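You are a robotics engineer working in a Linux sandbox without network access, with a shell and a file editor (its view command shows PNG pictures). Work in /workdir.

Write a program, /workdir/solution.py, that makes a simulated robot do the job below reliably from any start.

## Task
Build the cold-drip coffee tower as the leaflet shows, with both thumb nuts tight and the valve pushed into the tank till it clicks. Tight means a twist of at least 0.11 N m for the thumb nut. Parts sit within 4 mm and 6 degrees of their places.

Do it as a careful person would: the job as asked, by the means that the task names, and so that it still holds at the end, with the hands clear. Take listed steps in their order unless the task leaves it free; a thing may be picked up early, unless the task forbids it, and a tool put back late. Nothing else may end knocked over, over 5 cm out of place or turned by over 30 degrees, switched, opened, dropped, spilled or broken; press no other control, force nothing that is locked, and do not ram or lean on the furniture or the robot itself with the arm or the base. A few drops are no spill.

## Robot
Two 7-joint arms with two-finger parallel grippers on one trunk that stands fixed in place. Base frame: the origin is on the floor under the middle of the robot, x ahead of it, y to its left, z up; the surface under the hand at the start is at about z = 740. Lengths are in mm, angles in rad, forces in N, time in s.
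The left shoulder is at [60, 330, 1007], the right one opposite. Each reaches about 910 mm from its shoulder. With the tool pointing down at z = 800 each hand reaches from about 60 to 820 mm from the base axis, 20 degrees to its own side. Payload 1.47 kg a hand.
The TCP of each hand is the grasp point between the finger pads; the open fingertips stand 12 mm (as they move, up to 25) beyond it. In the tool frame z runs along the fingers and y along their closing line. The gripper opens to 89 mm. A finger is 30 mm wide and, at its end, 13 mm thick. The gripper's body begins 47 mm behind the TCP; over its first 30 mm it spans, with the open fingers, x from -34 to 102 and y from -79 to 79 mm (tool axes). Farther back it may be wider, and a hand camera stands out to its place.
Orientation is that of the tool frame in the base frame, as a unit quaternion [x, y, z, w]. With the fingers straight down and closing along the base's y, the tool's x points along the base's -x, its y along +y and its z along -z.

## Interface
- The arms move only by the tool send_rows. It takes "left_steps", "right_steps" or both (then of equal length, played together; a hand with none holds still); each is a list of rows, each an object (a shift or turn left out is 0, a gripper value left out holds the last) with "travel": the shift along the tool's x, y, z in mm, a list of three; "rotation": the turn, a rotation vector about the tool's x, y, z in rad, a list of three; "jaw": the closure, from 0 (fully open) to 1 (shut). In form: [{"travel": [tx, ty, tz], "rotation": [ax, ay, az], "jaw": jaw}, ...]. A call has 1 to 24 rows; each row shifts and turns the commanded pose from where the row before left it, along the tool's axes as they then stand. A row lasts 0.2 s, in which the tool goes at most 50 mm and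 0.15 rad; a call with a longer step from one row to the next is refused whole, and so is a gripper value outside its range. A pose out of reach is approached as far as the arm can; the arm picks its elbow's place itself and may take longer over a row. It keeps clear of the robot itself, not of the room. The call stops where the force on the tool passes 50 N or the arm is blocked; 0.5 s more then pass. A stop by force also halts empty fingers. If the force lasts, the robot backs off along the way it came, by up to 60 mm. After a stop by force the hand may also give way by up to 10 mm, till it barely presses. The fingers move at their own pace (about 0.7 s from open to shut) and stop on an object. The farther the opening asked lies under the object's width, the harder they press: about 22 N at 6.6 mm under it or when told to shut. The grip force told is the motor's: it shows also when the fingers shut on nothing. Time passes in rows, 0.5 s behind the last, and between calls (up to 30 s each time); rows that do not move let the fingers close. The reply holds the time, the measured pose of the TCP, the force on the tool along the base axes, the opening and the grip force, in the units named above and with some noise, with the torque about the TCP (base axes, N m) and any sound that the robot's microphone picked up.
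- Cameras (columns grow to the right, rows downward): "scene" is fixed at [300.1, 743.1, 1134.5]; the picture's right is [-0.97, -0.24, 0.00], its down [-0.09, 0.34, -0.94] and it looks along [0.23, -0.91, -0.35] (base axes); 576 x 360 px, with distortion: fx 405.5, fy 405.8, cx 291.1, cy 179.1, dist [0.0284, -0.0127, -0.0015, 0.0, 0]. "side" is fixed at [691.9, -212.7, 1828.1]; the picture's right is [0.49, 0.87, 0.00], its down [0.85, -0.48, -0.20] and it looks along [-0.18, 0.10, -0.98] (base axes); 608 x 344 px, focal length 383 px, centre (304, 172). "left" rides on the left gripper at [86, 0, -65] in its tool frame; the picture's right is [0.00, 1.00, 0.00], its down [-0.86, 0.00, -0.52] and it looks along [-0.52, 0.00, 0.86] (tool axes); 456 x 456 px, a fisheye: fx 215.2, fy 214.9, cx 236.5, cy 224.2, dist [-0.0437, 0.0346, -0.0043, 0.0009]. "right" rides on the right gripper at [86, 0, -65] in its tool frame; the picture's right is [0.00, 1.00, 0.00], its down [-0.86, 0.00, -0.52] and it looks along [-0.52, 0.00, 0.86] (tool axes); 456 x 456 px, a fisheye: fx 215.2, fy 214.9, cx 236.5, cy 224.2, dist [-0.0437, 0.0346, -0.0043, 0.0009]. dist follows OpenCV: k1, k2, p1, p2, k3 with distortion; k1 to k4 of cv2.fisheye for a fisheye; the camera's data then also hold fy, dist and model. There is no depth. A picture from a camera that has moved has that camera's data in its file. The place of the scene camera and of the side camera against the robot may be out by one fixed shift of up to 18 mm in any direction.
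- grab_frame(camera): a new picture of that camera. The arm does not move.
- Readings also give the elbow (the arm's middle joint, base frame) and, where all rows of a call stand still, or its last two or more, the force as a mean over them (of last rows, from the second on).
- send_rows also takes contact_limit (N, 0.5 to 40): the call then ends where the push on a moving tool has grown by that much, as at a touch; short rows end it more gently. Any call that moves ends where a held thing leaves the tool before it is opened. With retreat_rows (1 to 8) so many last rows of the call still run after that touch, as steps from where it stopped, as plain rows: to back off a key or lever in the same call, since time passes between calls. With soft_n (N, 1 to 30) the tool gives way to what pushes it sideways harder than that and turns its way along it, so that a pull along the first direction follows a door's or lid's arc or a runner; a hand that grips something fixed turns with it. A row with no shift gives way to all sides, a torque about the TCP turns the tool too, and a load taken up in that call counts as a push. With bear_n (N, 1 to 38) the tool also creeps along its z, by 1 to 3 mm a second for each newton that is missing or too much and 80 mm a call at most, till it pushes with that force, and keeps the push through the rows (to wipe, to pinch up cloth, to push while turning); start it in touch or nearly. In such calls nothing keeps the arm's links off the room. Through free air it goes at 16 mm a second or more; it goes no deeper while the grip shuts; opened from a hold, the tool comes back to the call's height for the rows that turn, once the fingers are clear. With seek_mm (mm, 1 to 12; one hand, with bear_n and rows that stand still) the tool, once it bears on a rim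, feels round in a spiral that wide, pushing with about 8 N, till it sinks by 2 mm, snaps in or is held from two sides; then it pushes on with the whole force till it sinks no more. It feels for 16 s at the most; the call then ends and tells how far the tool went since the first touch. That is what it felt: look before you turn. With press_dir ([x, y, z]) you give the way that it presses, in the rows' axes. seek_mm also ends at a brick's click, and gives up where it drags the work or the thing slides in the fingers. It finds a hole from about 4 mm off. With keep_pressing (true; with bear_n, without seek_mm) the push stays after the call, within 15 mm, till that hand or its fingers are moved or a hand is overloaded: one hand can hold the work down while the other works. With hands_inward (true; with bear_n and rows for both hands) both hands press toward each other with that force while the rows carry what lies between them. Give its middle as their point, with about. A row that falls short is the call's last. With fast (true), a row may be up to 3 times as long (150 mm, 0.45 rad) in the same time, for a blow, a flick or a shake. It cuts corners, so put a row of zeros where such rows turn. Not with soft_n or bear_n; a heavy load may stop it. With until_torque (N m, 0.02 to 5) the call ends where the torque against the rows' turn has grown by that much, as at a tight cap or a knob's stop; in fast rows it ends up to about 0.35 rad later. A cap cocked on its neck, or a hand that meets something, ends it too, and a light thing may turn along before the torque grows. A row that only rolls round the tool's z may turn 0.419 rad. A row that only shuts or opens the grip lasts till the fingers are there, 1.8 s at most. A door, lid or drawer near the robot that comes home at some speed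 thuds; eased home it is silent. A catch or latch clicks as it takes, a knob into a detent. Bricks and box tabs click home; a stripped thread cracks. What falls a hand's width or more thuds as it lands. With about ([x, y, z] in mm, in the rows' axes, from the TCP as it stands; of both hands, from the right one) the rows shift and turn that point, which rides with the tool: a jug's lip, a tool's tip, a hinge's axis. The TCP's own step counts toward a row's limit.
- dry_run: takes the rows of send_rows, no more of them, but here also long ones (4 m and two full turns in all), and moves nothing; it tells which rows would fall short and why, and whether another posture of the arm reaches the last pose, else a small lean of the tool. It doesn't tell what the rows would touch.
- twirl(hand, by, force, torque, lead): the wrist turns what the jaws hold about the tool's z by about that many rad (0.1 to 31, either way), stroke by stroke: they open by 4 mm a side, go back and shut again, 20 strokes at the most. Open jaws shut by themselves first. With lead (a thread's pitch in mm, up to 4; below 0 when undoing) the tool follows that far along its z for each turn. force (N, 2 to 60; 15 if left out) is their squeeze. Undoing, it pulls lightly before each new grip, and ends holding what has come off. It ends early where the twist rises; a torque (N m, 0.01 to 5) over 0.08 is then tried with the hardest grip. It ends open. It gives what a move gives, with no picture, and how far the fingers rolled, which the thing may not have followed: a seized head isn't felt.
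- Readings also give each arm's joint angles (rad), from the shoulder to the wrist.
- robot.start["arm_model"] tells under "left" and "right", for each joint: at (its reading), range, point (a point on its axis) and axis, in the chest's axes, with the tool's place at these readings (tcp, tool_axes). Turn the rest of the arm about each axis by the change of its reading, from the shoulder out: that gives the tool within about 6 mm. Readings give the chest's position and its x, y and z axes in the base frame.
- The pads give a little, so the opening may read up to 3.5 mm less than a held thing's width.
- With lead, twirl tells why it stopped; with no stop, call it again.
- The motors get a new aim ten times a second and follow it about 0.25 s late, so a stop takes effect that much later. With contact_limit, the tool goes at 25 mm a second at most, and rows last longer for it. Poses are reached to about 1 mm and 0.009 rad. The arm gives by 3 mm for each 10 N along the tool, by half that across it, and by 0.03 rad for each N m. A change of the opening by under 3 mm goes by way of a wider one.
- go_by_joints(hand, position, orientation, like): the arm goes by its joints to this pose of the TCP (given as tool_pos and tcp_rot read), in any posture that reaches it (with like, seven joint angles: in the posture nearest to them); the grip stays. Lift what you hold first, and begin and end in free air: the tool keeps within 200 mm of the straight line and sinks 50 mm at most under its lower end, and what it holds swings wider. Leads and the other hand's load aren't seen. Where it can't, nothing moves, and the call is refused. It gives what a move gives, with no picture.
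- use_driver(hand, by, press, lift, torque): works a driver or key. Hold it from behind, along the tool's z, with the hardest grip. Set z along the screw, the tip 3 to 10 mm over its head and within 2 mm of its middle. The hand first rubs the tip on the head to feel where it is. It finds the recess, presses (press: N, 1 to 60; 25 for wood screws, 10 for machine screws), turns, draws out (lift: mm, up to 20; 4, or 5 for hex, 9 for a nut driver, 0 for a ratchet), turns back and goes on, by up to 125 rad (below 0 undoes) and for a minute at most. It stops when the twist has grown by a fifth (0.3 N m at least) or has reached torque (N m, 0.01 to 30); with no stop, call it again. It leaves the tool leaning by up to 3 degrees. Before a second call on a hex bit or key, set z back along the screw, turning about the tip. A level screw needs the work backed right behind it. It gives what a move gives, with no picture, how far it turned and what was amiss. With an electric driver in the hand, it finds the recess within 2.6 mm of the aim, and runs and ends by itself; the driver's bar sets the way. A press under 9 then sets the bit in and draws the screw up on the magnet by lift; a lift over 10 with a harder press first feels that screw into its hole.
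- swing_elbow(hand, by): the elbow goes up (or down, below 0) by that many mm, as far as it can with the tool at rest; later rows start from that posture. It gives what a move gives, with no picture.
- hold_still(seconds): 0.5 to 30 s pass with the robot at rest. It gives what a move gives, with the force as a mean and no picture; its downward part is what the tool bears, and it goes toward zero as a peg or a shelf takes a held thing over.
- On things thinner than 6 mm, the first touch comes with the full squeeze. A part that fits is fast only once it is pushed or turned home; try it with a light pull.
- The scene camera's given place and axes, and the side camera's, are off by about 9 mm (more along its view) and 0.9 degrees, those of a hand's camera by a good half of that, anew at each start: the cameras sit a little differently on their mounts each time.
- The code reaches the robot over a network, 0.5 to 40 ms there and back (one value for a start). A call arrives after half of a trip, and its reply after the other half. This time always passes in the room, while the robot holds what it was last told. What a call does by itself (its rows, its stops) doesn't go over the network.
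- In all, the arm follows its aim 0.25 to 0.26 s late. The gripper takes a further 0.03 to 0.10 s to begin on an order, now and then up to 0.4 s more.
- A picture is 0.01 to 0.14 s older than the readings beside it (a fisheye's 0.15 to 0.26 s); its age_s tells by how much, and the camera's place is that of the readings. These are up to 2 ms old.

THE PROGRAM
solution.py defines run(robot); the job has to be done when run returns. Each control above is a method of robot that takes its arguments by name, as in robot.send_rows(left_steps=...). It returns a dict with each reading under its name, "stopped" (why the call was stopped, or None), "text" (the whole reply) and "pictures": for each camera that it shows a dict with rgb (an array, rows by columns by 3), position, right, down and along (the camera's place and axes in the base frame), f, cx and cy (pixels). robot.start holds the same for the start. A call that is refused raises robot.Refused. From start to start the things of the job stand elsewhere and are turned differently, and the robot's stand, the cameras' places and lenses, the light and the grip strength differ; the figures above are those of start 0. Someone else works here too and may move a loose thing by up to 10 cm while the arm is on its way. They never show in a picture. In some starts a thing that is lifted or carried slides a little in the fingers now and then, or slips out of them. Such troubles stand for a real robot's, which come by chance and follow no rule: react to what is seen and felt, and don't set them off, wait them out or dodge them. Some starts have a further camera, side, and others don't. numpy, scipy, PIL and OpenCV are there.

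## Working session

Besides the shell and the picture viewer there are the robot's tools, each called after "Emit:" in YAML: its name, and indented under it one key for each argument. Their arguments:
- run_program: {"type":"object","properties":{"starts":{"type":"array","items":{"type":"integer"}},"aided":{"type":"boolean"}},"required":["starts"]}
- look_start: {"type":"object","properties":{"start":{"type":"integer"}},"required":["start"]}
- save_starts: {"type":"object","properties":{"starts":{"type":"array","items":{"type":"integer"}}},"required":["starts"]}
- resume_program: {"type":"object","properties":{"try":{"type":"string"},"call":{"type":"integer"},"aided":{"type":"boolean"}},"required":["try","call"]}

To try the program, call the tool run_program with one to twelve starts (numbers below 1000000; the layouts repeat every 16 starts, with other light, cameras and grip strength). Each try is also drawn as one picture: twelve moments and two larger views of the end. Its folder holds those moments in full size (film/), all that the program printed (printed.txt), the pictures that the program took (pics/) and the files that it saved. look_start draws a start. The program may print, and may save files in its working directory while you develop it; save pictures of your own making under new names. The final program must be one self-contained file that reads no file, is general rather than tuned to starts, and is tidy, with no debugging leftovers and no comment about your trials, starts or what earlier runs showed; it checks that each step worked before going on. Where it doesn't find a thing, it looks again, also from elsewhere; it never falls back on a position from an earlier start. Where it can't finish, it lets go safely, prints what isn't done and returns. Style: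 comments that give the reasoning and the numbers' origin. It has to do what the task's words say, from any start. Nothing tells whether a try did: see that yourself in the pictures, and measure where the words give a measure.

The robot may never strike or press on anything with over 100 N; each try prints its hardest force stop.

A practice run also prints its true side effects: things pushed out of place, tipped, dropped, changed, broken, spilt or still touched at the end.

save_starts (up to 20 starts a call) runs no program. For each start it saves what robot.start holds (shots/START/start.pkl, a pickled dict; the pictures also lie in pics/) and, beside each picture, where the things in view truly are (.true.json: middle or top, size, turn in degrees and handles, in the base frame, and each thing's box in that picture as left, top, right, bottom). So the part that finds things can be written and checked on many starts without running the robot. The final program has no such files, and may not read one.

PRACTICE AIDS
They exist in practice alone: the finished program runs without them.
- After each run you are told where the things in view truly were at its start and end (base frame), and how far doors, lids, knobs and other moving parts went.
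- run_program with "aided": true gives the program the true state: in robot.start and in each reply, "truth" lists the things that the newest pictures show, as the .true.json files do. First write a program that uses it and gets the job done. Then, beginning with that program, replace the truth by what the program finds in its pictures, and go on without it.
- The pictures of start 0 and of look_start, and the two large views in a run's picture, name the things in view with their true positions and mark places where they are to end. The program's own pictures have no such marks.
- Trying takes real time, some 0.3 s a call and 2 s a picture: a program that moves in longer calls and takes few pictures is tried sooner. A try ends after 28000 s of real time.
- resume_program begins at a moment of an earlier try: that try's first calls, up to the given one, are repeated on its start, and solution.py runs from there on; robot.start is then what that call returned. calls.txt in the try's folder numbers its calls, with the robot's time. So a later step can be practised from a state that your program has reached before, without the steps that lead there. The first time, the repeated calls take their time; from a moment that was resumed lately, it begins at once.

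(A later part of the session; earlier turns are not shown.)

```bash
cd /workdir; cat src/10_geometry.py src/20_parts.py src/25_sight.py
```

```text
import copy
import functools
import itertools
import math
import re

import cv2
import numpy as np
from scipy.optimize import least_squares
from scipy.sparse.csgraph import dijkstra
from scipy.spatial.transform import Rotation

UP = np.array([0.0, 0.0, 1.0])
TABLE = 740.0       # the height of the table top, as the robot's description gives it


class Setback(Exception):
    """A step did not work out, but may at another try; the text says what was seen or felt."""


class Missing(Setback):
    """A thing is not to be seen anywhere on the table."""

    def __init__(self, kind):
        super().__init__(f"the {kind.name} is nowhere to be seen")


class Slip(Setback):
    """A load has left the fingers."""


# ------------------------------------------------------------------ geometry
# A pose is a 4 x 4 matrix in mm; most helpers also take stacks of them.

def unit(v):
    v = np.asarray(v, float)
    return v / (np.linalg.norm(v, axis=-1, keepdims=True) + 1e-12)


def pose(position=(0, 0, 0), turn=(0, 0, 0)):
    """The pose with this position and rotation vector."""
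    position, turn = np.broadcast_arrays(np.asarray(position, float), np.asarray(turn, float))
    out = np.zeros(position.shape[:-1] + (4, 4))
    out[..., :3, :3] = Rotation.from_rotvec(turn.reshape(-1, 3).copy()).as_matrix().reshape(out[..., :3, :3].shape)
    out[..., :3, 3] = position
    out[..., 3, 3] = 1.0
    return out


def spin(angle):
    """A turn about z."""
    return pose(turn=np.multiply.outer(angle, UP))


def pitch(angle):
    """A turn about y."""
    return pose(turn=np.multiply.outer(angle, [0.0, 1.0, 0.0]))


def inverse(frame):
    return np.linalg.inv(frame)


def shifted(frame, by):
    """The pose moved by a vector of the base frame."""
    out = np.array(frame)
    out[..., :3, 3] += by
    return out


def carry(frame, points):
    """Points (n x 3) given in a frame, in that frame's parent."""
    return points @ np.swapaxes(frame[..., :3, :3], -1, -2) + frame[..., None, :3, 3]


def turn_between(a, b):
    """The rotation vector, in base axes, that takes orientation a to b."""
    step = b[..., :3, :3] @ np.swapaxes(a[..., :3, :3], -1, -2)
    return Rotation.from_matrix(step.reshape(-1, 3, 3)).as_rotvec().reshape(step.shape[:-1])


def along_axis(position, axis):
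    """The pose whose z is the axis, reached from upright by the shortest turn."""
    axis = unit(axis)
    about = np.cross(UP, axis) + [1e-9, 0, 0]
    return pose(position, unit(about) * np.arccos(np.clip(axis[..., 2:], -1, 1)))


def lean_of(frame):
    """The angle of a pose's z from the vertical, in degrees."""
    return math.degrees(math.acos(np.clip(frame[2, 2], -1, 1)))


def heading_of(frame):
    return math.atan2(frame[1, 0], frame[0, 0])


def apart(a, b):
    return float(np.linalg.norm(a[:3, 3] - b[:3, 3]))


def sweep(a, b):
    """About how far the hand's outermost point, 110 mm from the TCP, goes between two poses."""
    cosine = (np.sum(a[..., :3, :3] * b[..., :3, :3], (-1, -2)) - 1) / 2
    return np.linalg.norm((a - b)[..., :3, 3], axis=-1) + 110 * np.arccos(np.clip(cosine, -1, 1))


def steps_between(a, b, step):
    """Poses on the straight way from a to b, at most step mm and 0.12 rad apart; a is left out."""
    shift, turn = (b - a)[:3, 3], a[:3, :3].T @ turn_between(a, b)
    count = max(1, math.ceil(np.linalg.norm(shift) / step), math.ceil(np.linalg.norm(turn) / 0.12))
    return [shifted(a @ pose(turn=turn * i / count), shift * i / count) for i in range(1, count + 1)]


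# ------------------------------------------------------------------ shapes

# What a surface looks like; each is one bit in a picture's colour map. Glass has no colour.
GLASS, BRASS, WOOD, RED, DARK, SLATE, PALE, PAPER = 0, 1, 2, 4, 8, 16, 32, 64


def circle(radius, z, count=None):
    """Points on a level circle, each with its tangent: n x 6."""
    count = count or 8 + 2 * int(radius / 4)
    angles = (np.arange(count) + 0.5) * 2 * math.pi / count
    cos, sin = np.cos(angles), np.sin(angles)
    return np.c_[radius * cos, radius * sin, np.full(count, z), -sin, cos, np.zeros(count)]


class Rod:
    """An upright cylinder, tube (with bore) or cone (with top, its upper radius).

    shows names those of its edges that stand out in pictures: foot, side, top and bore.
    """

    def __init__(self, radius, low, high, colour, shows="", bore=0.0, top=None, x=0.0, y=0.0):
        top = radius if top is None else top
        self.colour, self.bore, self.core = colour, bore, min(radius, top)
        self.centre = np.array([x, y, (low + high) / 2])
        self.half = np.array([max(radius, top)] * 2 + [(high - low) / 2])
        shift, slope = np.array([x, y, 0.0]), (top - radius) / (high - low)
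        rings = {"foot": (radius, low), "top": (top, high), "bore": (bore, high)}
        self.edges = [circle(*rings[name]) + np.r_[shift, 0, 0, 0] for name in rings if name in shows]
        count = 2 + min(4, int((high - low) / 10))
        heights = low + (np.arange(count) + 0.5) / count * (high - low)
        self.sides = [(x, y, z, radius + slope * (z - low), slope, side)
                      for z in heights for side in (-1, 1) if "side" in shows]
        # Spots on the surface, each with its normal; faces under 5 mm wide blur into their neighbours.
        around = circle(1, 0, 10)[:, :3]
        spots = [np.c_[around * (radius + top) / 2 + self.centre, around]] * (high - low > 5)
        spots += [np.c_[around * (end + bore) / 2 + shift + z * UP, 0 * around + up * UP]
                  for end, z, up in ((top, high, 1), (radius, low, -1)) if end - bore > 3]
        self.spots = np.vstack(spots)
        self.skin = shift + np.vstack([circle(radius + slope * (z - low), z, 12 if top > 8 else 4)[:, :3]
                                       for z in np.linspace(low, high, 2 + int((high - low) / 20))] + [low * UP])

    def sideways(self, points):
        return np.hypot(points[..., 0], points[..., 1]) - self.half[0]

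    def crossing(self, points, rays, enter, leave):
        """Whether rays meet the wall between two of their parameters."""
        x, y, dx, dy = points[..., 0], points[..., 1], rays[..., 0], rays[..., 1]
        nearest = np.clip(-(x * dx + y * dy) / (dx * dx + dy * dy), enter, leave)
        near, first, last = ((x + t * dx) ** 2 + (y + t * dy) ** 2 for t in (nearest, enter, leave))
        return (near < (self.core - 0.5) ** 2) & (np.maximum(first, last) > (self.bore + 0.5) ** 2)


class Slab:
    """A box; shows names the edges that stand out in pictures: foot and top.

    Where its edges are rounded off, the top ones show lower by bevel.
    """

    def __init__(self, length, width, low, high, colour, shows="", bevel=0.0, x=0.0, y=0.0):
        self.colour, self.sides = colour, []
        self.centre = np.array([x, y, (low + high) / 2])
        self.half = np.array([length, width, high - low]) / 2
        counts = [2 + int(math.sqrt(size) / 1.6) for size in (length, width)]
        xs, ys = ((np.arange(n) + 0.5) / n * 2 - 1 for n in counts)
        rim = np.array([(u, side, 1, 1, 0, 0) for u in xs for side in (-1, 1)]
                       + [(side, v, 1, 0, 1, 0) for v in ys for side in (-1, 1)])
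        self.edges = [rim * [length / 2, width / 2, z, 1, 1, 1] + [x, y, 0, 0, 0, 0]
                      for name, z in (("foot", low), ("top", high - bevel)) if name in shows]
        self.spots = np.array([(*self.centre + self.half * (u, v, 1), *UP) for u in xs for v in ys[[0, -1]]])
        self.skin = self.centre + self.half * np.array(
            [(u, v, w) for u in np.linspace(-1, 1, 9) for v in (-1, 0, 1) for w in (-1, 1)])

    def sideways(self, points):
        x, y = (np.abs(points[..., i]) - self.half[i] for i in (0, 1))
        return np.hypot(np.maximum(x, 0), np.maximum(y, 0)) + np.minimum(np.maximum(x, y), 0)

    def crossing(self, points, rays, enter, leave):
        for axis in (0, 1):
            enter, leave = clip_rays(points[..., axis], rays[..., axis], self.half[axis], enter, leave)
        return enter < leave


def clip_rays(start, rate, half, enter, leave):
    """Narrows the rays' parameters to a layer; 0.5 mm of skin is spared, so a face doesn't hide itself."""
    middle, reach = -start / rate, float(half - 0.5) / np.abs(rate)
    return np.maximum(enter, middle - reach), np.minimum(leave, middle + reach)


def resting(*ways):
    """Ways to lie, each (degrees from upright, height over the table), as the spots that at_rest takes."""
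    return np.array([(0, 0, 0, height, math.radians(lean), 0) for lean, height in ways])


class Kind:
    """A kind of thing, built of solids around its own z, with z = 0 at its foot.

    The first solid, the key, gives the thing away in pictures, where at least the share tinge of it
    shows its colour; waist numbers the solid that is gripped. rests lists the ways in which the thing
    can lie. marks are further edges on it.
    """

    def __init__(self, name, solids, rests=((0, 0),), marks=(), waist=0, tinge=0.55, round_=True):
        self.name, self.solids, self.tinge, self.round = name, solids, tinge, round_
        self.rests = resting(*rests)
        self.edges = np.vstack([edge for solid in solids for edge in solid.edges] + list(marks))
        self.sides = np.array([side for solid in solids for side in solid.sides]).reshape(-1, 6)
        self.skin = np.vstack([solid.skin for solid in solids])
        self.middle = (self.skin.min(0) + self.skin.max(0)) / 2
        self.size = np.linalg.norm(self.skin - self.middle, axis=1).max()
        self.key, self.waist = solids[0], solids[waist]
        self.width = 2 * self.waist.half[1]
        self.spots = np.vstack([solid.spots for solid in solids[:None if round_ else 1] if solid.colour == self.key.colour])

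    def distance(self, points):
        """Signed distance of points, given in the thing's frame, from it."""
        best = np.inf
        for solid in self.solids:
            local = points - solid.centre
            side, end = solid.sideways(local), np.abs(local[..., 2]) - solid.half[2]
            outside = np.hypot(np.maximum(side, 0), np.maximum(end, 0))
            best = np.minimum(best, outside + np.minimum(np.maximum(side, end), 0))
        return best

    def hides(self, points, eye):
        """Whether the thing stands between points and an eye, all given in its frame."""
        points = points.astype(np.float32)
        rays, hidden = (eye + 1e-3 - points).astype(np.float32), np.zeros(points.shape[:-1], bool)
        for solid in self.solids:
            if solid.colour != GLASS:
                local = points - solid.centre.astype(np.float32)
                enter, leave = clip_rays(local[..., 2], rays[..., 2], solid.half[2], 0.0, 1.0)
                hidden |= (enter < leave) & solid.crossing(local, rays, enter, leave)
        return hidden

    def outline(self, eyes):
        """Edge points and their tangents (n x k x 6) as eyes (n x 1 x 3) in the thing's frame see them."""
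        x, y, z, radius, slope, side = self.sides.T
        dx, dy = eyes[..., 0] - x, eyes[..., 1] - y
        # A cone's side turns out of sight where its normal is square to the line of sight.
        cosine = (radius + slope * (eyes[..., 2] - z)) / np.hypot(dx, dy)
        angle = np.arctan2(dy, dx) + side * np.arccos(np.clip(cosine, -1, 1))
        cos, sin = np.cos(angle), np.sin(angle)
        sides = np.stack([x + radius * cos, y + radius * sin, z + 0 * cos, slope * cos, slope * sin, 1 + 0 * cos], -1)
        fixed = np.broadcast_to(self.edges, (len(eyes),) + self.edges.shape)
        return np.hstack([fixed, sides]), np.hstack([np.ones(fixed.shape[:2], bool), np.abs(cosine) < 0.9])

    def balls(self, frame):
        return np.c_[carry(frame, self.skin), np.zeros(len(self.skin))]


class Thing:
    """A thing of some kind, at the pose where it was last seen."""

    def __init__(self, kind, frame):
        self.kind, self.pose = kind, frame

    @property
    def middle(self):
        return self.pose[:3, :3] @ self.kind.middle + self.pose[:3, 3]


# ------------------------------------------------------------------ the things
# All sizes are in mm, measured on the parts in close pictures.

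POSTS = (-66.0, 66.0)       # the stand's two rods, along its x
RISERS = (15.0, 110.0)      # the two pairs of blocks on which the shelves lie, along their board's x


def leaning(*angles):
    return [(angle, 0) for angle in angles]


def shelf(name, colour, hole):
    holes = [circle(20.5, 11)] + [circle(hole, 11) + [x, 0, 0, 0, 0, 0] for x in POSTS]
    return Kind(name, [Slab(168, 58, 0, 11, colour, "top foot")], rests=((0, 20), (0, 8), (0, 0)), marks=holes, round_=False)


def board(name, fittings):
    return Kind(name, [Slab(320, 240, 0, 8, SLATE, "top", bevel=1.3)] + fittings, round_=False)


STAND = Kind("stand", [Slab(174.2, 109.2, 0, 22, WOOD, "top foot", bevel=0.8),
                       Rod(34, 22, 28, BRASS, "top bore", bore=30)]
             + [Rod(radius, low, high, BRASS, "side", x=x) for x in POSTS
                for radius, low, high in ((7.25, 22, 135), (4.75, 135, 225), (2.5, 225, 248))],
             round_=False)
OAK_SHELF, BLACK_SHELF = shelf("oak shelf", WOOD, 5.75), shelf("black shelf", DARK, 3.75)
CARAFE = Kind("carafe", [Rod(28.3, 59, 69, WOOD, "top foot", bore=28), Rod(28, 0, 75, GLASS, "top foot side")],
              rests=leaning(0, 90), waist=1)
CHAMBER = Kind("grounds chamber", [Rod(26, 36, 40, BRASS, "top foot bore", bore=20), Rod(3.3, 0, 9, GLASS),
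                                   Rod(3.3, 9, 18, GLASS, top=20), Rod(20.1, 18, 70, GLASS, "top side")],
               rests=leaning(0, 48, 72, 102), waist=3)
FILTER = Kind("filter disc", [Rod(16, 0, 4, PALE, "top"), Rod(2.5, 4, 25, PALE, "side"),
                              Rod(5.8, 25, 38, PALE, "top side")], rests=leaning(0, 106), waist=2)
SPREADER = Kind("drip spreader", [Rod(21, 7, 17.3, PALE, "top foot side"), Rod(16, 0, 7, PALE, "foot")],
                marks=[circle(15, 17.3)], rests=leaning(0, 180))
NUT = Kind("thumb nut", [Rod(12.25, 0, 15.3, BRASS, "top foot side"), Rod(12.25, 15.3, 18.2, BRASS, "top", top=9.1)],
           marks=[circle(2.8, 0)], rests=leaning(0, 90))
TANK = Kind("water tank", [Rod(19.8, 15, 27.3, BRASS, "top bore side", bore=8), Rod(11, 7, 15, BRASS, top=19.8),
                           Rod(2, 0, 7, BRASS, top=4), Rod(29.3, 27.3, 97.3, GLASS, "top foot side")],
            rests=leaning(0, 51, 90), waist=3, tinge=0.12)
VALVE = Kind("drip valve", [Rod(5.8, 103.5, 122.4, RED, "top foot side"), Rod(2.9, 15, 103.5, BRASS, "side"),
                            Rod(3.5, 4.5, 15, DARK, "top foot side"), Rod(1, 0, 4.5, DARK, top=3.5)], rests=leaning(0, 89))
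LID = Kind("tank lid", [Rod(29, 7, 17.2, DARK, "foot side bore", bore=6.75), Rod(25, 0, 7, DARK, "foot")],
           marks=[circle(29, 15.5), circle(27.3, 17.2)], rests=leaning(0, 180))
SHELF_BOARD = board("shelf board", [Slab(50, 10, 8, 20, SLATE, x=x, y=y) for x in RISERS for y in (-42, 42)])
GLASS_BOARD = board("glassware board", [Rod(8.5, 8, 44, SLATE, "top side", x=60, y=-60),
                                        Rod(25, 8, 36, SLATE, "top bore", bore=20, x=110, y=48),
                                        Rod(25, 8, 44, SLATE, "top bore", bore=20, x=2, y=63)])
# The leaflet's frame lies in the sheet, at its lower edge; the dark picture "from above" gives it away.
LEAFLET = Kind("leaflet", [Slab(107.5, 68, -2, 1, DARK | WOOD, "top", x=120.5, y=49),
                           Slab(420, 306, -6, 0, PAPER, "top", y=153)], rests=((60, -3),), round_=False)
TRAY = Kind("scrap tray", [Slab(170, 140, 0, 30, RED, "top")], round_=False)
# The top of a rod's middle length as something to grip; it is made wider, to tell it from the stand as an obstacle.
HANDLE = Kind("rod", [Rod(9, 0, 30, BRASS, "top")])
SPOT = Kind("spot", [Rod(3.5, 0, 4, GLASS, "top")])       # a point to put the shut fingers on
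PLATFORMS, SHELVES = (SHELF_BOARD, GLASS_BOARD, STAND), (OAK_SHELF, BLACK_SHELF)
STEADY = *SHELVES, CARAFE, FILTER, SPREADER, NUT, LID       # these stand safely on their own feet


class Step:
    """A part, the part that takes it in, and where: x along the stand, heights of its foot over the table.

    At entry the foot first meets the tower and at seat it ends; at release, if given, the fingers let go.
    """

    def __init__(self, kind, host, entry, seat, release=None, x=0.0):
        self.kind, self.host, self.entry, self.seat, self.x = kind, host, entry, seat, x
        self.release = seat if release is None else release


# The leaflet's steps 2 to 11; step 1 is the stand itself. The fingers don't fit into the chamber, so the
# filter drops the last of its way. A nut is let go where its thread begins.
STEPS = (Step(CARAFE, STAND, 29, 22), Step(OAK_SHELF, STAND, 248, 135), Step(CHAMBER, OAK_SHELF, 146, 110),
         Step(FILTER, CHAMBER, 180, 131, release=155), Step(SPREADER, CHAMBER, 180, 173),
         Step(BLACK_SHELF, STAND, 248, 225), *(Step(NUT, STAND, 248, 236, release=241.7, x=x) for x in POSTS),
         Step(TANK, BLACK_SHELF, 236, 209), Step(VALVE, TANK, 236, 217), Step(LID, TANK, 340, 299))


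# ------------------------------------------------------------------ pictures

class Camera:
    """A hand camera: its lens, how it really sits on its mount, and its colour cast."""

    def __init__(self, picture):
        self.focal = np.array([picture["f"], picture["fy"]], np.float32)
        self.centre = np.array([picture["cx"], picture["cy"]], np.float32)
        self.bend = [float(k) for k in picture["dist"][::-1]] + [1.0]
        self.mount = np.eye(4)      # from the given pose to the true one
        self.white = None           # the table's colour as this camera shows it

    def pixels(self, points):
        """Where points given in the camera's frame show: the fisheye model of cv2."""
        points = points.astype(np.float32)
        across = np.hypot(points[..., 0], points[..., 1]) + 1e-6
        angle = np.minimum(np.arctan2(across, points[..., 2]), 1.5)
        scale = 0.0
        for k in self.bend:
            scale = scale * angle * angle + k
        return points[..., :2] * (scale * angle / across)[..., None] * self.focal + self.centre

    def rays(self, pixels):
        flat = (pixels - self.centre) / self.focal
        angle = bent = np.linalg.norm(flat, axis=1)
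        for _ in range(8):
            angle = bent / np.polyval(self.bend, angle ** 2)
        return np.c_[unit(flat) * np.sin(angle)[:, None], np.cos(angle)]

    def calibrate(self, views):
        """Finds the mount's error from features that several views share, and the colour cast.

        The rays to one feature from two places must lie in one plane with those places.
        """
        sift, matcher, found = cv2.SIFT_create(contrastThreshold=0.015), cv2.BFMatcher(), []
        for view in views:
            grey = cv2.resize(cv2.cvtColor(view.rgb, cv2.COLOR_RGB2GRAY), None, fx=1.5, fy=1.5)
            free = cv2.erode(view.free.astype(np.uint8), np.ones((7, 7)))
            keys, looks = sift.detectAndCompute(grey, cv2.resize(free, grey.shape[::-1]))
            # SIFT counts from a corner a quarter of a pixel off; resizing counts from the picture's edge.
            found.append((self.rays((np.array([key.pt for key in keys]) + 0.25) / 1.5 - 0.5), looks))
        pairs = np.array([(i, j, *found[i][0][best.queryIdx], *found[j][0][best.trainIdx])
                          for i in range(len(views)) for j in range(i) if apart(views[i].given, views[j].given) > 30
                          for best, second in matcher.knnMatch(found[i][1], found[j][1], k=2)
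                          if best.distance < 0.7 * second.distance])
        first, second = pairs[:, :2].astype(int).T
        given = np.array([view.given for view in views])

        def misses(error):
            poses = given @ pose(error[:3], error[3:] / 200)
            a = np.einsum("nij,nj->ni", poses[first, :3, :3], pairs[:, 2:5])
            b = np.einsum("nij,nj->ni", poses[second, :3, :3], pairs[:, 5:])
            base = poses[first, :3, 3] - poses[second, :3, 3]
            spread = np.linalg.norm(np.hstack([np.cross(a, base), np.cross(b, base)]), axis=1)
            return np.append(self.focal[0] * np.sum(np.cross(a, b) * base, 1) / spread, error / 30)

        error = np.zeros(6)
        for tolerance in (3, 1, 0.3):
            error = least_squares(misses, error, loss="cauchy", f_scale=tolerance).x
        self.mount = pose(error[:3], error[3:] / 200)
        # The lit table top is the brightest large surface under the hands.
        table = np.mgrid[420:760:10, -600:500:10, TABLE:TABLE + 1].reshape(3, -1).T
        colours = np.vstack([view.rgb[rows[free], columns[free]] for view in views
                             for rows, columns, free in [view.cells(table)]]).astype(float)
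        self.white = np.median(colours[colours.sum(1) > np.percentile(colours.sum(1), 70)], axis=0)


class View:
    """One picture from a hand camera."""

    def __init__(self, camera, picture, tool, gap):
        self.camera, self.rgb = camera, picture["rgb"]
        axes = Rotation.from_matrix(np.array([picture["right"], picture["down"], picture["along"]]).T)
        self.given = pose(picture["position"], axes.as_rotvec())
        self.tool, self.gap = tool, gap
        self.mask_hand()
        self.colours = self.grain = None

    @property
    def pose(self):
        return self.given @ self.camera.mount

    def pixels(self, points):
        frame = self.pose
        return self.camera.pixels((points - frame[:3, 3]) @ frame[:3, :3])

    def blot(self, mask, points):
        """Clears a mask over a convex body, and a pixel beyond."""
        hull = cv2.convexHull(self.pixels(points).round().astype(np.int32))
        cv2.polylines(cv2.fillConvexPoly(mask, hull, 0), [hull], True, 0, 2)

    def mask_hand(self, load=None):
        """Marks as free what is neither beyond the lens's rim nor behind the hand or its load (tool frame)."""
        free = np.zeros(self.rgb.shape[:2], np.uint8)
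        cv2.circle(free, tuple(int(c) for c in self.camera.centre), int(1.055 * self.camera.focal[0]), 1, -1)
        bodies = [carry(load.pose, solid.skin) for solid in load.kind.solids] if load else []
        for corners in hand_outline(self.gap) + bodies:
            self.blot(free, carry(self.tool, corners))
        free[[0, 1, -2, -1]] = free[:, [0, 1, -2, -1]] = 0
        self.free = free > 0

    def from_hand(self):
        """The same view in the tool's frame, in which a load stands still."""
        view = copy.copy(self)
        view.given, view.tool = inverse(self.tool) @ self.given, np.eye(4)
        view.mask_hand()
        return view

    def develop(self, load=None):
        """Works out the maps of colours and of edge directions, once the camera is calibrated."""
        self.mask_hand(load)
        picture = cv2.GaussianBlur(self.rgb.astype(np.float32), None, 0.7) / self.camera.white.astype(np.float32)
        # Edges are kept as doubled angles, so that their sign is of no account; from 2 % a pixel on they count alike.
        dx, dy = (cv2.Sobel(np.log(picture + 0.08), -1, *order, scale=1 / 8) for order in ((1, 0), (0, 1)))
        xx, yy, xy = (cv2.GaussianBlur(product.mean(2), None, 0.6) for product in (dx * dx, dy * dy, dx * dy))
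        norm = cv2.dilate(xx + yy, np.ones((5, 5))) + 0.02 ** 2
        self.grain = (127 * np.dstack([yy - xx, -2 * xy]) / norm[..., None]).astype(np.int8)
        red, green, blue = np.moveaxis(picture + 1e-3, 2, 0)
        # In units of the table's colour the hue is about 0.3 for brass, 0.57 for wood and 0.95 for red.
        warmth, hue = 1 - blue / red, (red - green) / np.maximum(red - blue, 1e-3)
        plain, busy = (red > 0.42) & (np.abs(warmth) < 0.1), cv2.blur(xx + yy, (3, 3)) > 0.03 ** 2
        self.colours = (BRASS * ((warmth > 0.15) & (hue < 0.46)) + RED * ((warmth > 0.3) & (hue > 0.76))
                        + WOOD * ((warmth > 0.22) & (np.abs(hue - 0.61) < 0.15))
                        + DARK * ((red < 0.43) & (warmth < 0.15)) + SLATE * ((red > 0.33) & (warmth < -0.08))
                        + PAPER * plain + PALE * (busy & (red > 0.35) & (warmth < 0.1))).astype(np.uint8)

    def cells(self, points):
        """The rows and columns at which points show, and whether the picture is free there."""
        columns, rows = np.moveaxis(np.clip(self.pixels(points) + 0.5, 0, len(self.rgb) - 1).astype(np.intp), -1, 0)
        return rows, columns, self.free[rows, columns]

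    def unexplained(self, things):
        """The free part of the picture, less what some things fill; a board's top is left, for what lies on it."""
        open_ = self.free.astype(np.uint8)
        for thing in things:
            for solid in thing.kind.solids:
                if solid.colour == SLATE and solid is thing.kind.key:
                    corners = solid.centre + solid.half * [[-1, -1, 1], [1, -1, 1], [1, 1, 1], [-1, 1, 1]]
                    rim = np.linspace(corners, np.roll(corners, -1, 0), 8).swapaxes(0, 1).reshape(-1, 3)
                    cv2.polylines(open_, [self.pixels(carry(thing.pose, rim)).round().astype(np.int32)], True, 0, 7)
                elif solid.colour != GLASS and thing.kind is not SHELF_BOARD:
                    self.blot(open_, carry(thing.pose, solid.skin))
        return open_

    def unhidden(self, points, things):
        """Which of some points (n x 3) none of the things hides."""
        eye, clear = self.pose[:3, 3], np.ones(len(points), bool)
        for thing in in_the_way(things, eye, points):
            back = inverse(thing.pose)
            clear &= ~thing.kind.hides(carry(back, points), carry(back, eye[None]))
        return clear

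    def edges_of(self, kind, frame, others, reach):
        """Looks for a thing's edges within reach mm of where they should show.

        Returns for each point that should show: the point, the direction in which it was sought,
        how far along that the edge lies (99 for none), and the pixels that a millimetre makes there.
        """
        eye = self.pose[:3, 3]
        local_eye = carry(inverse(frame), eye[None])
        outline, shown = (part[0] for part in kind.outline(local_eye[None]))
        points, tangents = carry(frame, outline[:, :3]), outline[:, 3:] @ frame[:3, :3].T
        shown = shown & ~kind.hides(outline[:, :3], local_eye) & self.unhidden(points, others)
        points, tangents = points[shown], unit(tangents[shown])
        normals = unit(np.cross(points - eye, tangents))
        scale = self.camera.focal[0] / np.linalg.norm(points - eye, axis=1)
        steps = np.maximum(reach, 1.6 / scale)[:, None] * np.linspace(-1.25, 1.25, 21)
        # Three profiles side by side, a pixel apart, are averaged against the grain.
        aside = tangents[:, None] / scale[:, None, None] * np.array([-1, 0, 1])[:, None, None, None]
        samples = points[:, None] + steps[..., None] * normals[:, None] + aside
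        free = self.cells(samples[1, :, 4:17:6])[2].all(1)
        if not free.any():
            return points[free], normals[free], scale[free], scale[free]
        pixels = self.pixels(samples[:, free]).astype(np.float32)
        picture = self.rgb.astype(np.float32)
        profile = sum(cv2.remap(picture, row, None, cv2.INTER_CUBIC) for row in pixels) / 3
        points, normals, scale, steps = points[free], normals[free], scale[free], steps[free]
        stride = steps[:, 1] - steps[:, 0]
        slope = np.linalg.norm(profile[:, 2:] - profile[:, :-2], axis=2) / (2 * stride * scale)[:, None]
        slope /= profile.mean((1, 2))[:, None] + 10
        before, here, after = slope[:, :-2], slope[:, 1:-1], slope[:, 2:]
        # A faint edge close by beats a strong one farther off; under 2 % a pixel is grain or shadow.
        merit = np.sqrt(here) * ((here >= before) & (here > after) & (here > 0.02))
        merit *= np.exp(-1.2 * np.linspace(-1, 1, 17) ** 2)
        each, best = np.arange(len(merit)), merit.argmax(1)
        fine = ((after - before) / (2 * (2 * here - before - after) + 1e-9))[each, best]
        return points, normals, np.where(merit[each, best] > 0, steps[each, best + 2] + fine * stride, 99.0), scale


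def in_the_way(things, eye, points):
    """Those things that come near the lines of sight from an eye to some points."""
    if not len(points):
        return []
    middle = points.mean(0)
    spread, way = np.linalg.norm(points - middle, axis=1).max(), middle - eye
    return [thing for thing in things for away in [thing.middle - eye]
            if np.linalg.norm(away - np.clip(away @ way / (way @ way), 0, 1) * way) < thing.kind.size + spread]
```

```bash
cd /workdir; cat src/27_fit.py src/28_find.py
```

```text
# ------------------------------------------------------------------ fitting shapes to edges

def edge_equations(thing, pivot, view, others, reach):
    """One equation for each edge found, in pixels: the rates of a small move of the thing
    (shift and turn about a pivot, base axes), those of the camera on its mount, and the miss.
    """
    others = [other for other in others if other is not thing]
    points, normals, misses, scale = view.edges_of(thing.kind, thing.pose, others, reach)
    camera = view.pose
    own = np.hstack([normals, np.cross(points - pivot, normals)])
    mount = -np.hstack([normals @ camera[:3, :3], np.cross(points - camera[:3, 3], normals) @ camera[:3, :3]])
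    return np.c_[own, mount, misses] * scale[:, None]


def robust_step(rates, misses, stiffness, pull, tolerance):
    """Least squares that shrugs off misses of more than about tolerance, with a prior."""
    step = np.zeros(rates.shape[1])
    for widen in (2.5, 1.5, 1, 1):
        weighted = rates.T / (1 + ((misses - rates @ step) / (widen * tolerance)) ** 2) ** 2
        step = np.linalg.solve(weighted @ rates + stiffness, weighted @ misses + stiffness @ pull)
    return step


def nudge(things, step):
    """Shifts some things together, and turns them about the first one's middle."""
    move = pose(things[0].middle + step[:3], step[3:]) @ pose(-things[0].middle)
    for thing in things:
        thing.pose = move @ thing.pose


def fit(things, views, others, doubt, reaches=(3, 2, 1.2, 1.2)):
    """Draws some things, as one body, onto their edges in some views.

    doubt tells how far they may be off, in mm along and in rad about the axes.
    """
    stiffness, moved = np.diag(1 / np.square(doubt)), np.zeros(6)
    for reach in reaches:
        rows = np.vstack([edge_equations(thing, things[0].middle, view, others, reach)
                          for thing in things for view in views])
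        step = robust_step(rows[:, :6], rows[:, 12], stiffness, -moved, 0.6 * reach)
        nudge(things, step)
        moved += step


def refine_mount(camera, views, things, others):
    """Refines a camera's mount on things of known size that stand flat at a known height.

    Shared features alone leave the scale and the height some millimetres in doubt.
    """
    views = [view for view in views if view.camera is camera]
    count, moved = len(things), np.zeros(6)
    for reach in (4, 3, 2, 1.2, 1.2):
        rates, misses = [], []
        for i, thing in enumerate(things):
            rows = np.vstack([edge_equations(thing, thing.middle, view, others, reach) for view in views])
            rates.append(np.hstack([rows[:, 6:12], np.kron(np.eye(count)[i], rows[:, [0, 1, 5]])]))
            misses.append(rows[:, 12])
        stiffness = np.diag(1 / np.square([3, 3, 3, 0.002, 0.002, 0.002] + [5, 5, 0.1] * count))
        step = robust_step(np.vstack(rates), np.hstack(misses), stiffness, np.r_[-moved, np.zeros(3 * count)], 0.4 * reach)
        camera.mount = camera.mount @ pose(step[:3], step[3:6])
        moved += step[:6]
        for thing, (x, y, turn) in zip(things, step[6:].reshape(-1, 3)):
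            nudge([thing], np.array([x, y, 0, 0, 0, turn]))


# ------------------------------------------------------------------ finding things

GRID = 4        # mm between the places at which things are sought
SURE = 0.25     # the certainty from which on a thing counts as seen, where nothing matches it better
CLEAR = 0.32    # the certainty that clutter doesn't reach, so that there is no need to look further


def likeness(kind, poses, views, others=()):
    """How well a kind would match some views at each of some poses: (by its edges, by its colour).

    Both are 1 at the best, and about 0 on bare table or in clutter.
    """
    totals = np.zeros((4, len(poses)))
    turns = np.swapaxes(poses[:, :3, :3], 1, 2)
    spots, normals = kind.spots[:, :3], kind.spots[:, 3:]
    for view in views:
        eyes = (view.pose[:3, 3] - poses[:, :3, 3])[:, None] @ poses[:, :3, :3]
        outline, shown = kind.outline(eyes)
        count = outline.shape[1]
        local = np.hstack([outline[..., :3], np.broadcast_to(spots, (len(poses),) + spots.shape)])
        points = carry(poses, local)
        rows, columns, seen = view.cells(points)
        seen &= np.hstack([shown, np.sum(unit(eyes - spots) * normals, -1) > 0.3]) & ~kind.hides(local, eyes)
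        if others:
            seen &= view.unhidden(points.reshape(-1, 3), others).reshape(seen.shape)
        ahead = points[:, :count] + outline[..., 3:] @ turns
        u, v = np.moveaxis(view.pixels(ahead) - view.pixels(points[:, :count]), -1, 0)
        grain = view.grain[rows[:, :count], columns[:, :count]]
        along = (grain[..., 0] * (u * u - v * v) + grain[..., 1] * 2 * u * v) / (127 * (u * u + v * v) + 1e-6)
        coloured = view.colours[rows[:, count:], columns[:, count:]] & kind.key.colour > 0
        totals += [(along * seen[:, :count]).sum(1), seen[:, :count].sum(1),
                   (coloured & seen[:, count:]).sum(1), seen[:, count:].sum(1)]
    # A pose of which little can be seen must not win on a few lucky points.
    return totals[0] / (totals[1] + 0.3 * count), totals[2] / (totals[3] + 0.2 * len(spots))


def best_views(thing, views, others, least=0.0):
    """The seven views that show most of a thing, and from nearest by."""
    others = [other for other in others if other is not thing]
    points = carry(thing.pose, thing.kind.skin[::max(1, len(thing.kind.skin) // 24)]) + 2 * UP
    worth = [np.mean(view.cells(points)[2] & view.unhidden(points, others)) ** 2
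             / np.linalg.norm(view.pose[:3, 3] - thing.middle) for view in views]
    return [views[i] for i in np.argsort(worth)[::-1][:7] if worth[i] > least]


def at_rest(kind, spots, others):
    """The poses of a kind that rests at some spots: (x and y of its key, heading, height over the table,
    lean about its x, lean about its y).

    A round thing that is down at the table takes the height of a board under it, and tips where its foot
    overhangs the edge.
    """
    poses = spin(spots[:, 2]) @ pose(turn=np.c_[spots[:, 4:], 0 * spots[:, 0]])
    poses[:, :2, 3] = spots[:, :2] - carry(poses, kind.key.centre[None])[:, 0, :2]
    skin = carry(poses, kind.skin)
    poses[:, 2, 3] = TABLE + spots[:, 3] - skin[..., 2].min(1)
    lowest = skin[..., 2] < skin[..., 2].min(1, keepdims=True) + 0.1
    foot = (np.hypot(*kind.skin[:, :2].T) * lowest).max(1) * (np.abs(np.sin(spots[:, 4])) < 1e-3)
    for under in (other for other in others if kind.round and other.kind in PLATFORMS and spots[:, 3].mean() < 8):
        step, middles = 2 * under.kind.key.half[2], carry(poses, kind.middle[None])[:, 0] * [1, 1, 0] + TABLE * UP
        probes = carry(inverse(under.pose), middles[:, None] + [[0, 0, 0], [1, 0, 0], [0, 1, 0]])
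        out, *beside = under.kind.key.sideways(probes).T
        poses[out < 0, 2, 3] += step
        tips = (out >= 0) & (out < foot - 1) & (step < foot)
        if tips.any():
            away = unit(np.c_[beside[0] - out, beside[1] - out, 0 * out][tips])
            slant = np.arctan2(step - 0.5, (out + 0.9 * foot)[tips])
            toes = middles[tips] + foot[tips, None] * away
            poses[tips] = pose(toes, np.cross(UP, away) * slant[:, None]) @ pose(-toes) @ poses[tips]
    return poses


def agreement(kind, views, others, area, floor=0.0):
    """Level layers of a grid over an area (least and greatest x, y), at the heights where a kind's key
    can be over some floor. Yields each layer's points, and how far the views agree on the key's colour at them.
    """
    grid = np.moveaxis(np.mgrid[area[0]:area[2]:GRID, area[1]:area[3]:GRID, 0:1][..., 0], 0, -1)
    unknown = [view.unexplained(others) for view in views]
    key = kind.key.centre + (0 if kind.round else kind.key.half * UP)
    heights = carry(at_rest(kind, kind.rests, ()), key[None])[:, 0, 2] + floor
    for z in heights[np.unique(heights // 12, return_index=True)[1]] + 4 * kind.round * (not floor):
        points = grid + z * UP
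        votes, weights = np.zeros(grid.shape[:2]), 1e-5
        for view, open_ in zip(views, unknown):
            rows, columns, _ = view.cells(points)
            weight = open_[rows, columns] / np.sum((points - view.pose[:3, 3]) ** 2, axis=-1)
            votes, weights = votes + weight * (view.colours[rows, columns] & kind.key.colour > 0), weights + weight
        yield points, votes / weights


def round_hints(kind, views, others, area, floor=0.0):
    """Spots of the colour of a round kind's key, the strongest first."""
    spots, hints = [], []
    for points, share in agreement(kind, views, others, area, floor):
        share = cv2.GaussianBlur(share ** 2, None, 0.75 * kind.key.half[0] / GRID)
        peaks = (share == cv2.dilate(share, np.ones((7, 7)))) & (share > 5e-4)
        spots += zip(share[peaks], points[peaks, :2])
    spots.sort(key=lambda spot: -spot[0])
    for strength, place in spots:
        if strength > 0.15 * spots[0][0] and all(np.linalg.norm(place - hint[:2]) > 9 for hint in hints):
            hints.append(np.r_[place, 0, floor, 0, 0])
    return hints


def square_hints(kind, views, others, area):
    """Middles and headings of patches that have a box's colour, the best fitting in size first."""
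    boxes = []
    for points, share in agreement(kind, views, others, area):
        patches = (cv2.blur(share, (3, 3)) > 0.55).astype(np.uint8)
        for contour in cv2.findContours(patches, cv2.RETR_EXTERNAL, cv2.CHAIN_APPROX_NONE)[0]:
            place, sides, angle = cv2.minAreaRect(points[contour[:, 0, 1], contour[:, 0, 0], :2].astype(np.float32))
            misfit = np.abs(np.log((np.sort(sides)[::-1] + GRID) / (2 * kind.key.half[:2]))).sum()
            heading = math.radians(angle + 90 * (sides[0] < sides[1])) % math.pi - math.pi     # a leaflet faces us
            boxes += [(misfit, *place, heading + turn, 0, 0, 0) for turn in (0, math.pi)[:1 + (kind is GLASS_BOARD)]]
    return [np.array(box[1:]) for box in sorted(boxes) if box[0] < min(1.5, min(boxes)[0] + 0.4)]


def breed(kind, spots, spread, views, others):
    """The best pose from among some spots: the likeliest are kept, and new ones scattered ever closer to them.

    spread tells for each of a spot's numbers how far it is scattered at first.
    """
    random = np.random.default_rng(1)
    for share in (1.0, 0.5, 0.25, 0.0):
        poses = at_rest(kind, spots, others)
        edges, colour = likeness(kind, poses, views[:5])
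        order = np.argsort(-edges - 0.15 * np.minimum(colour / kind.tinge, 1.0 if kind.round else 2.0))[:len(spread)]
        spots = np.vstack([spots[order], *(spots[order] + random.normal(0, share * spread, (6,) + spread.shape))])
    return poses[order[0]], edges[order[0]]


def resting_poses(kind, hint, views, others, propped):
    """The best pose near a hint, and how well its edges match, for each way in which a kind rests.

    With propped, these are instead other leans, in bands: those of a thing that lies against another.
    """
    random, step = np.random.default_rng(1), 4 / kind.size
    bands = resting(*[(lean, 0) for lean in (20, 55, 90, 125, 160)] if kind.round else [(12, 14), (-12, 14)])
    # How far a spot's numbers may be from the hint, and how finely they are varied; the last three if propped.
    wide = np.array([6, 6, 9, 2, 0.2, 0] if kind.round else [11, 11, 0.04, 8, 0.15, 0.12])
    fine = np.array([2.5, 2.5, step, 1.5, step, 0] if kind.round else [2.5, 2.5, step, 2.5, 3 * step, step])
    for rest in bands if propped else kind.rests:
        turning = abs(math.sin(rest[4])) > 1e-3 or not kind.round
        free = np.array([1, 1, turning] + [propped] * 3)
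        spots = hint + rest + random.normal(0, wide * np.maximum(free, [0, 0, 1, 0, 0, 0]),
                                            (200 + 300 * turning + 300 * propped, 6))
        yield breed(kind, spots, np.tile(fine * free, (25 if propped else 10, 1)), views, others)


def certainty(thing, views, others, by_colour=True):
    """How surely a thing is where it is thought to be: 0.3 to 0.55 where it is, seldom over 0.25 elsewhere.

    Edges must run its way and lie within a pixel of its own; and its colour must show, unless that is waived.
    """
    others = [other for other in others if other is not thing]
    (edges,), (colour,) = likeness(thing.kind, thing.pose[None], views, others)
    misses = np.hstack([found[2] * found[3] for view in views
                        for found in [view.edges_of(thing.kind, thing.pose, others, 1.0)]])
    sharp = np.exp(-misses ** 2 / 0.7).sum() / (len(misses) + 5)
    return math.sqrt(max(edges, 0) * sharp) * (min(1.0, colour / thing.kind.tinge) if by_colour else 1.0)


FLAT = (5, 5, 0.01, 1e-4, 1e-4, 0.1)        # the doubt about a thing that stands flat at a known height
ASLANT = (5, 5, 1.5, 0.05, 0.05, 0.1)


def bore_odds(nut, views):
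    """A factor for a nut's certainty, from its ends: they look alike but for the dark bore in the foot."""
    foot, top = 0.0, 0.0
    for view, (z, up) in itertools.product(views, ((0.0, -1), (2 * NUT.middle[2], 1))):
        inner, outer = (carry(nut.pose, circle(radius, z)[:, :3]) for radius in (2, 6))
        facing = up * unit(view.pose[:3, 3] - inner.mean(0)) @ nut.pose[:3, 2]
        if facing > 0.25 and view.cells(outer)[2].all():
            inner, outer = (np.percentile(view.rgb[view.cells(ring)[:2]][:, 0], 25) for ring in (inner, outer))
            # A bore has under 0.75 of the brightness of the face around it, and a plain middle over 0.85.
            dark = facing * np.clip(4 - 5 * inner / (outer + 1), -1, 1)
            foot, top = foot + dark * (up < 0), top + dark * (up > 0)
    return 0.7 if top > foot + 0.2 and max(top, -foot) > 0.2 else 1.2 if foot > 0.2 else 1.0


def appraise(kind, frame, views, others, by_colour, doubt=None):
    """Fits a kind to its edges from some pose on: (certainty, thing)."""
    thing = Thing(kind, frame)
    fit([thing], views, others, doubt or (FLAT if abs(frame[2, 2]) > 0.9999 else ASLANT))
    # Upside down, a thing has much the same outline, and it seldom lies so.
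    odds = bore_odds(thing, views) if kind is NUT else 0.9 if thing.pose[2, 2] < -0.7 else 1.0
    return odds * plausible(thing, others) * certainty(thing, views, others, by_colour), thing


def end_for_end(kind, frame):
    """The pose of a thing with its key turned round in its place, and as high up as before."""
    turned = frame @ pose(2 * kind.key.centre) @ pitch(math.pi)
    return shifted(turned, (carry(frame, kind.skin)[:, 2].min() - carry(turned, kind.skin)[:, 2].min()) * UP)


def likeliest(results):
    return max(results, key=lambda result: result[0], default=(0.0, None))


def identify(kind, hint, views, others, by_colour, propped=False):
    """How a kind would best rest near a hint: (certainty, thing)."""
    guess = Thing(kind, at_rest(kind, hint + kind.rests[:1], others)[0])
    views = best_views(guess, views, others)
    bred = list(resting_poses(kind, hint, views, others, propped)) if len(views) > 1 else []
    bred += [(end_for_end(kind, frame), edges) for frame, edges in bred if kind is NUT]
    results = [appraise(kind, frame, views, others, by_colour) for frame, edges in bred
               if edges > 0.6 * max(0.1, *(rival for _, rival in bred))]
    return likeliest([(0.0, guess)] + results)


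def plausible(thing, others):
    """Whether a thing's key is outside all other things."""
    key = carry(thing.pose, thing.kind.key.centre[None])
    return all(other.kind.distance(carry(inverse(other.pose), key))[0] > 0 for other in others)


def recognise(kind, hints, views, others, by_colour=True, known=()):
    """Matches of a kind near some hints, added to those known: each a (certainty, thing)."""
    results = [identify(kind, hint, views, others, by_colour) for hint in hints]
    # A shelf that is 15 degrees aslant still matches fairly well as a flat one.
    if likeliest([*results, *known])[0] < CLEAR + 0.08 * (kind in SHELVES):
        # A propped pose has more freedom to match by chance, and so counts for less.
        for i in np.argsort([-mark for mark, _ in results], kind="stable")[:2]:
            mark, thing = identify(kind, hints[i], views, others, by_colour, propped=True)
            results.append((0.85 * mark, thing))
    return [*results, *known]


def find(kind, views, others, area, least=SURE, mirages=()):
    """The best match of a kind in an area that none of the other things explains; None if none is good.

    Mirages are matches known to be false.
    """
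    hints = (round_hints if kind.round else square_hints)(kind, views, others, area)[:8]
    mark, thing = likeliest((mark, thing) for mark, thing in recognise(kind, hints, views, others) if not any(
        false.kind is kind and np.linalg.norm(false.middle - thing.middle) < 10 for false in mirages))
    return thing if mark > least else None


def find_on(shelf, kind, views, others):
    """A round thing that has fallen on a shelf, or None."""
    corners = carry(shelf.pose, shelf.kind.skin)
    low, high = corners.min(0), corners.max(0)
    hints = round_hints(kind, views, [other for other in others if other is not shelf], (*low[:2], *high[:2]), high[2] - TABLE)
    mark, thing = likeliest(recognise(kind, hints[:3], views, others))
    return thing if mark > CLEAR else None


def find_close(thing, views, others):
    """The best match for a thing about where it was: (certainty, thing)."""
    kind = thing.kind
    # From close by, a pale thing's faces look as plain as the table.
    by_colour = kind.key.colour != PALE
    # Its old pose has already matched other views, and counts for a little more; a new lean counts for less.
    known = [(odds * mark, old) for odds, doubt in ((1.08, None), (0.88, ASLANT))
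             for mark, old in [appraise(kind, thing.pose, views, others, by_colour, doubt)]]
    hint = np.r_[carry(thing.pose, kind.key.centre[None])[0, :2], heading_of(thing.pose), 0, 0, 0]
    return likeliest(recognise(kind, [hint], views, others, by_colour, known))


def match_tower(tower, frame, views, others):
    """Fits a copy of the tower to its edges, from some pose of the stand on: (certainty, the stand)."""
    trial = [Thing(thing.kind, frame @ inverse(tower[0].pose) @ thing.pose) for thing in tower]
    fit(trial, views, trial + others, FLAT, reaches=(5, 3, 2, 1.2, 1.2))
    # The lower parts may be hidden or in shadow, so it is enough that one part shows well.
    return max(certainty(thing, views, trial + others, by_colour=False) for thing in trial), trial[0]


def find_tower(tower, views, others):
    """The best match for the tower within about 10 cm and 30 degrees of where it was: (certainty, the stand)."""
    known = match_tower(tower, tower[0].pose, views, others)
    if known[0] > 0.38:     # some parts of a tower that stands a little aside still match up to 0.36
        return known
    shelves = [Slab(168, 58, step.seat, step.seat + 11, step.kind.key.colour, "top foot")
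               for step in STEPS[:len(tower) - 1] if step.kind in SHELVES]
    kind, frame = Kind("tower", STAND.solids + shelves, round_=False), tower[0].pose
    random, scale = np.random.default_rng(1), np.array([1, 1, 0.007, 0, 0, 0])
    for scatter, count, spread in (55, 2000, 8), (5, 200, 2.5):
        spots = np.r_[frame[:2, 3], heading_of(frame), 0, 0, 0] + random.normal(0, scatter * scale, (count, 6))
        frame = breed(kind, spots, np.tile(spread * scale, (25, 1)), views, others)[0]
    mark, stand = match_tower(tower, frame, views, others)
    return (mark, stand) if 0.85 * mark > known[0] else known


def measure_grip(kind, grip, views):
    """A load's pose in the tool frame, from views in that frame and the pose that it last had.

    The pads centre it between them, but it can slide in their plane and turn about their closing line.
    """
    random, pads = np.random.default_rng(1), np.array([0.0, 0.0, 10.0])
    slides = random.normal(0, [5, 5, 0.1], (900, 3)) * np.c_[np.ones((900, 2)), np.arange(900) % 3 == 0]
    # Its weight may also draw it down its own axis, as far as its waist is long.
    axis = np.array([grip[0, 2], grip[2, 2], 0])
    drawn = np.outer(np.linspace(0, -min(30, 2 * kind.waist.half[2] + 3), 300), axis)
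    slides = np.vstack([slides, random.normal(drawn, [2, 2, 0])])
    # Of two poses that match alike, the one that has moved less is taken. Flat pads resist a turn, and nothing
    # pulls sideways; the thinner a load is, the less its picture can say against that.
    weights = 0.003 * np.array([axis, np.cross(axis, UP) * (1 + 45 / kind.width), 200 * UP]).T
    for spread in (1.5, 0.7, 0.3, 0.0):
        poses = pose(pads + slides[:, :2] @ np.eye(3)[::2]) @ pitch(slides[:, 2]) @ pose(-pads) @ grip
        marks = likeness(kind, poses, views)[0] - np.linalg.norm(slides @ weights, axis=1)
        order = np.argsort(-marks)[:12]
        scatter = random.normal(0, spread, (8, len(order), 3)) * [1, 1, 0.5 / kind.size]
        slides = np.vstack([slides[order], *(slides[order] + scatter)])
    load = Thing(kind, poses[order[0]])
    fit([load], views, (), (1, 0.3, 1, 0.005, 0.005, 0.005), reaches=(1.5, 1, 0.7))
    # From its one place the camera is sure of a direction to 2 mm, but of a distance only to 4 or worse. So a
    # shift along the line of sight counts for little, and for least where the load's weight can't have caused it.
    shifts = carry(load.pose, kind.skin) - carry(grip, kind.skin)
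    sight = unit(load.middle - views[0].pose[:3, 3])
    doubt = 0.95 - 0.2 * (sight @ grip[:3, 2]) ** 2
    return load.pose if np.mean(np.sum(shifts ** 2, 1) - doubt * (shifts @ sight) ** 2) > 2.1 ** 2 else grip
```

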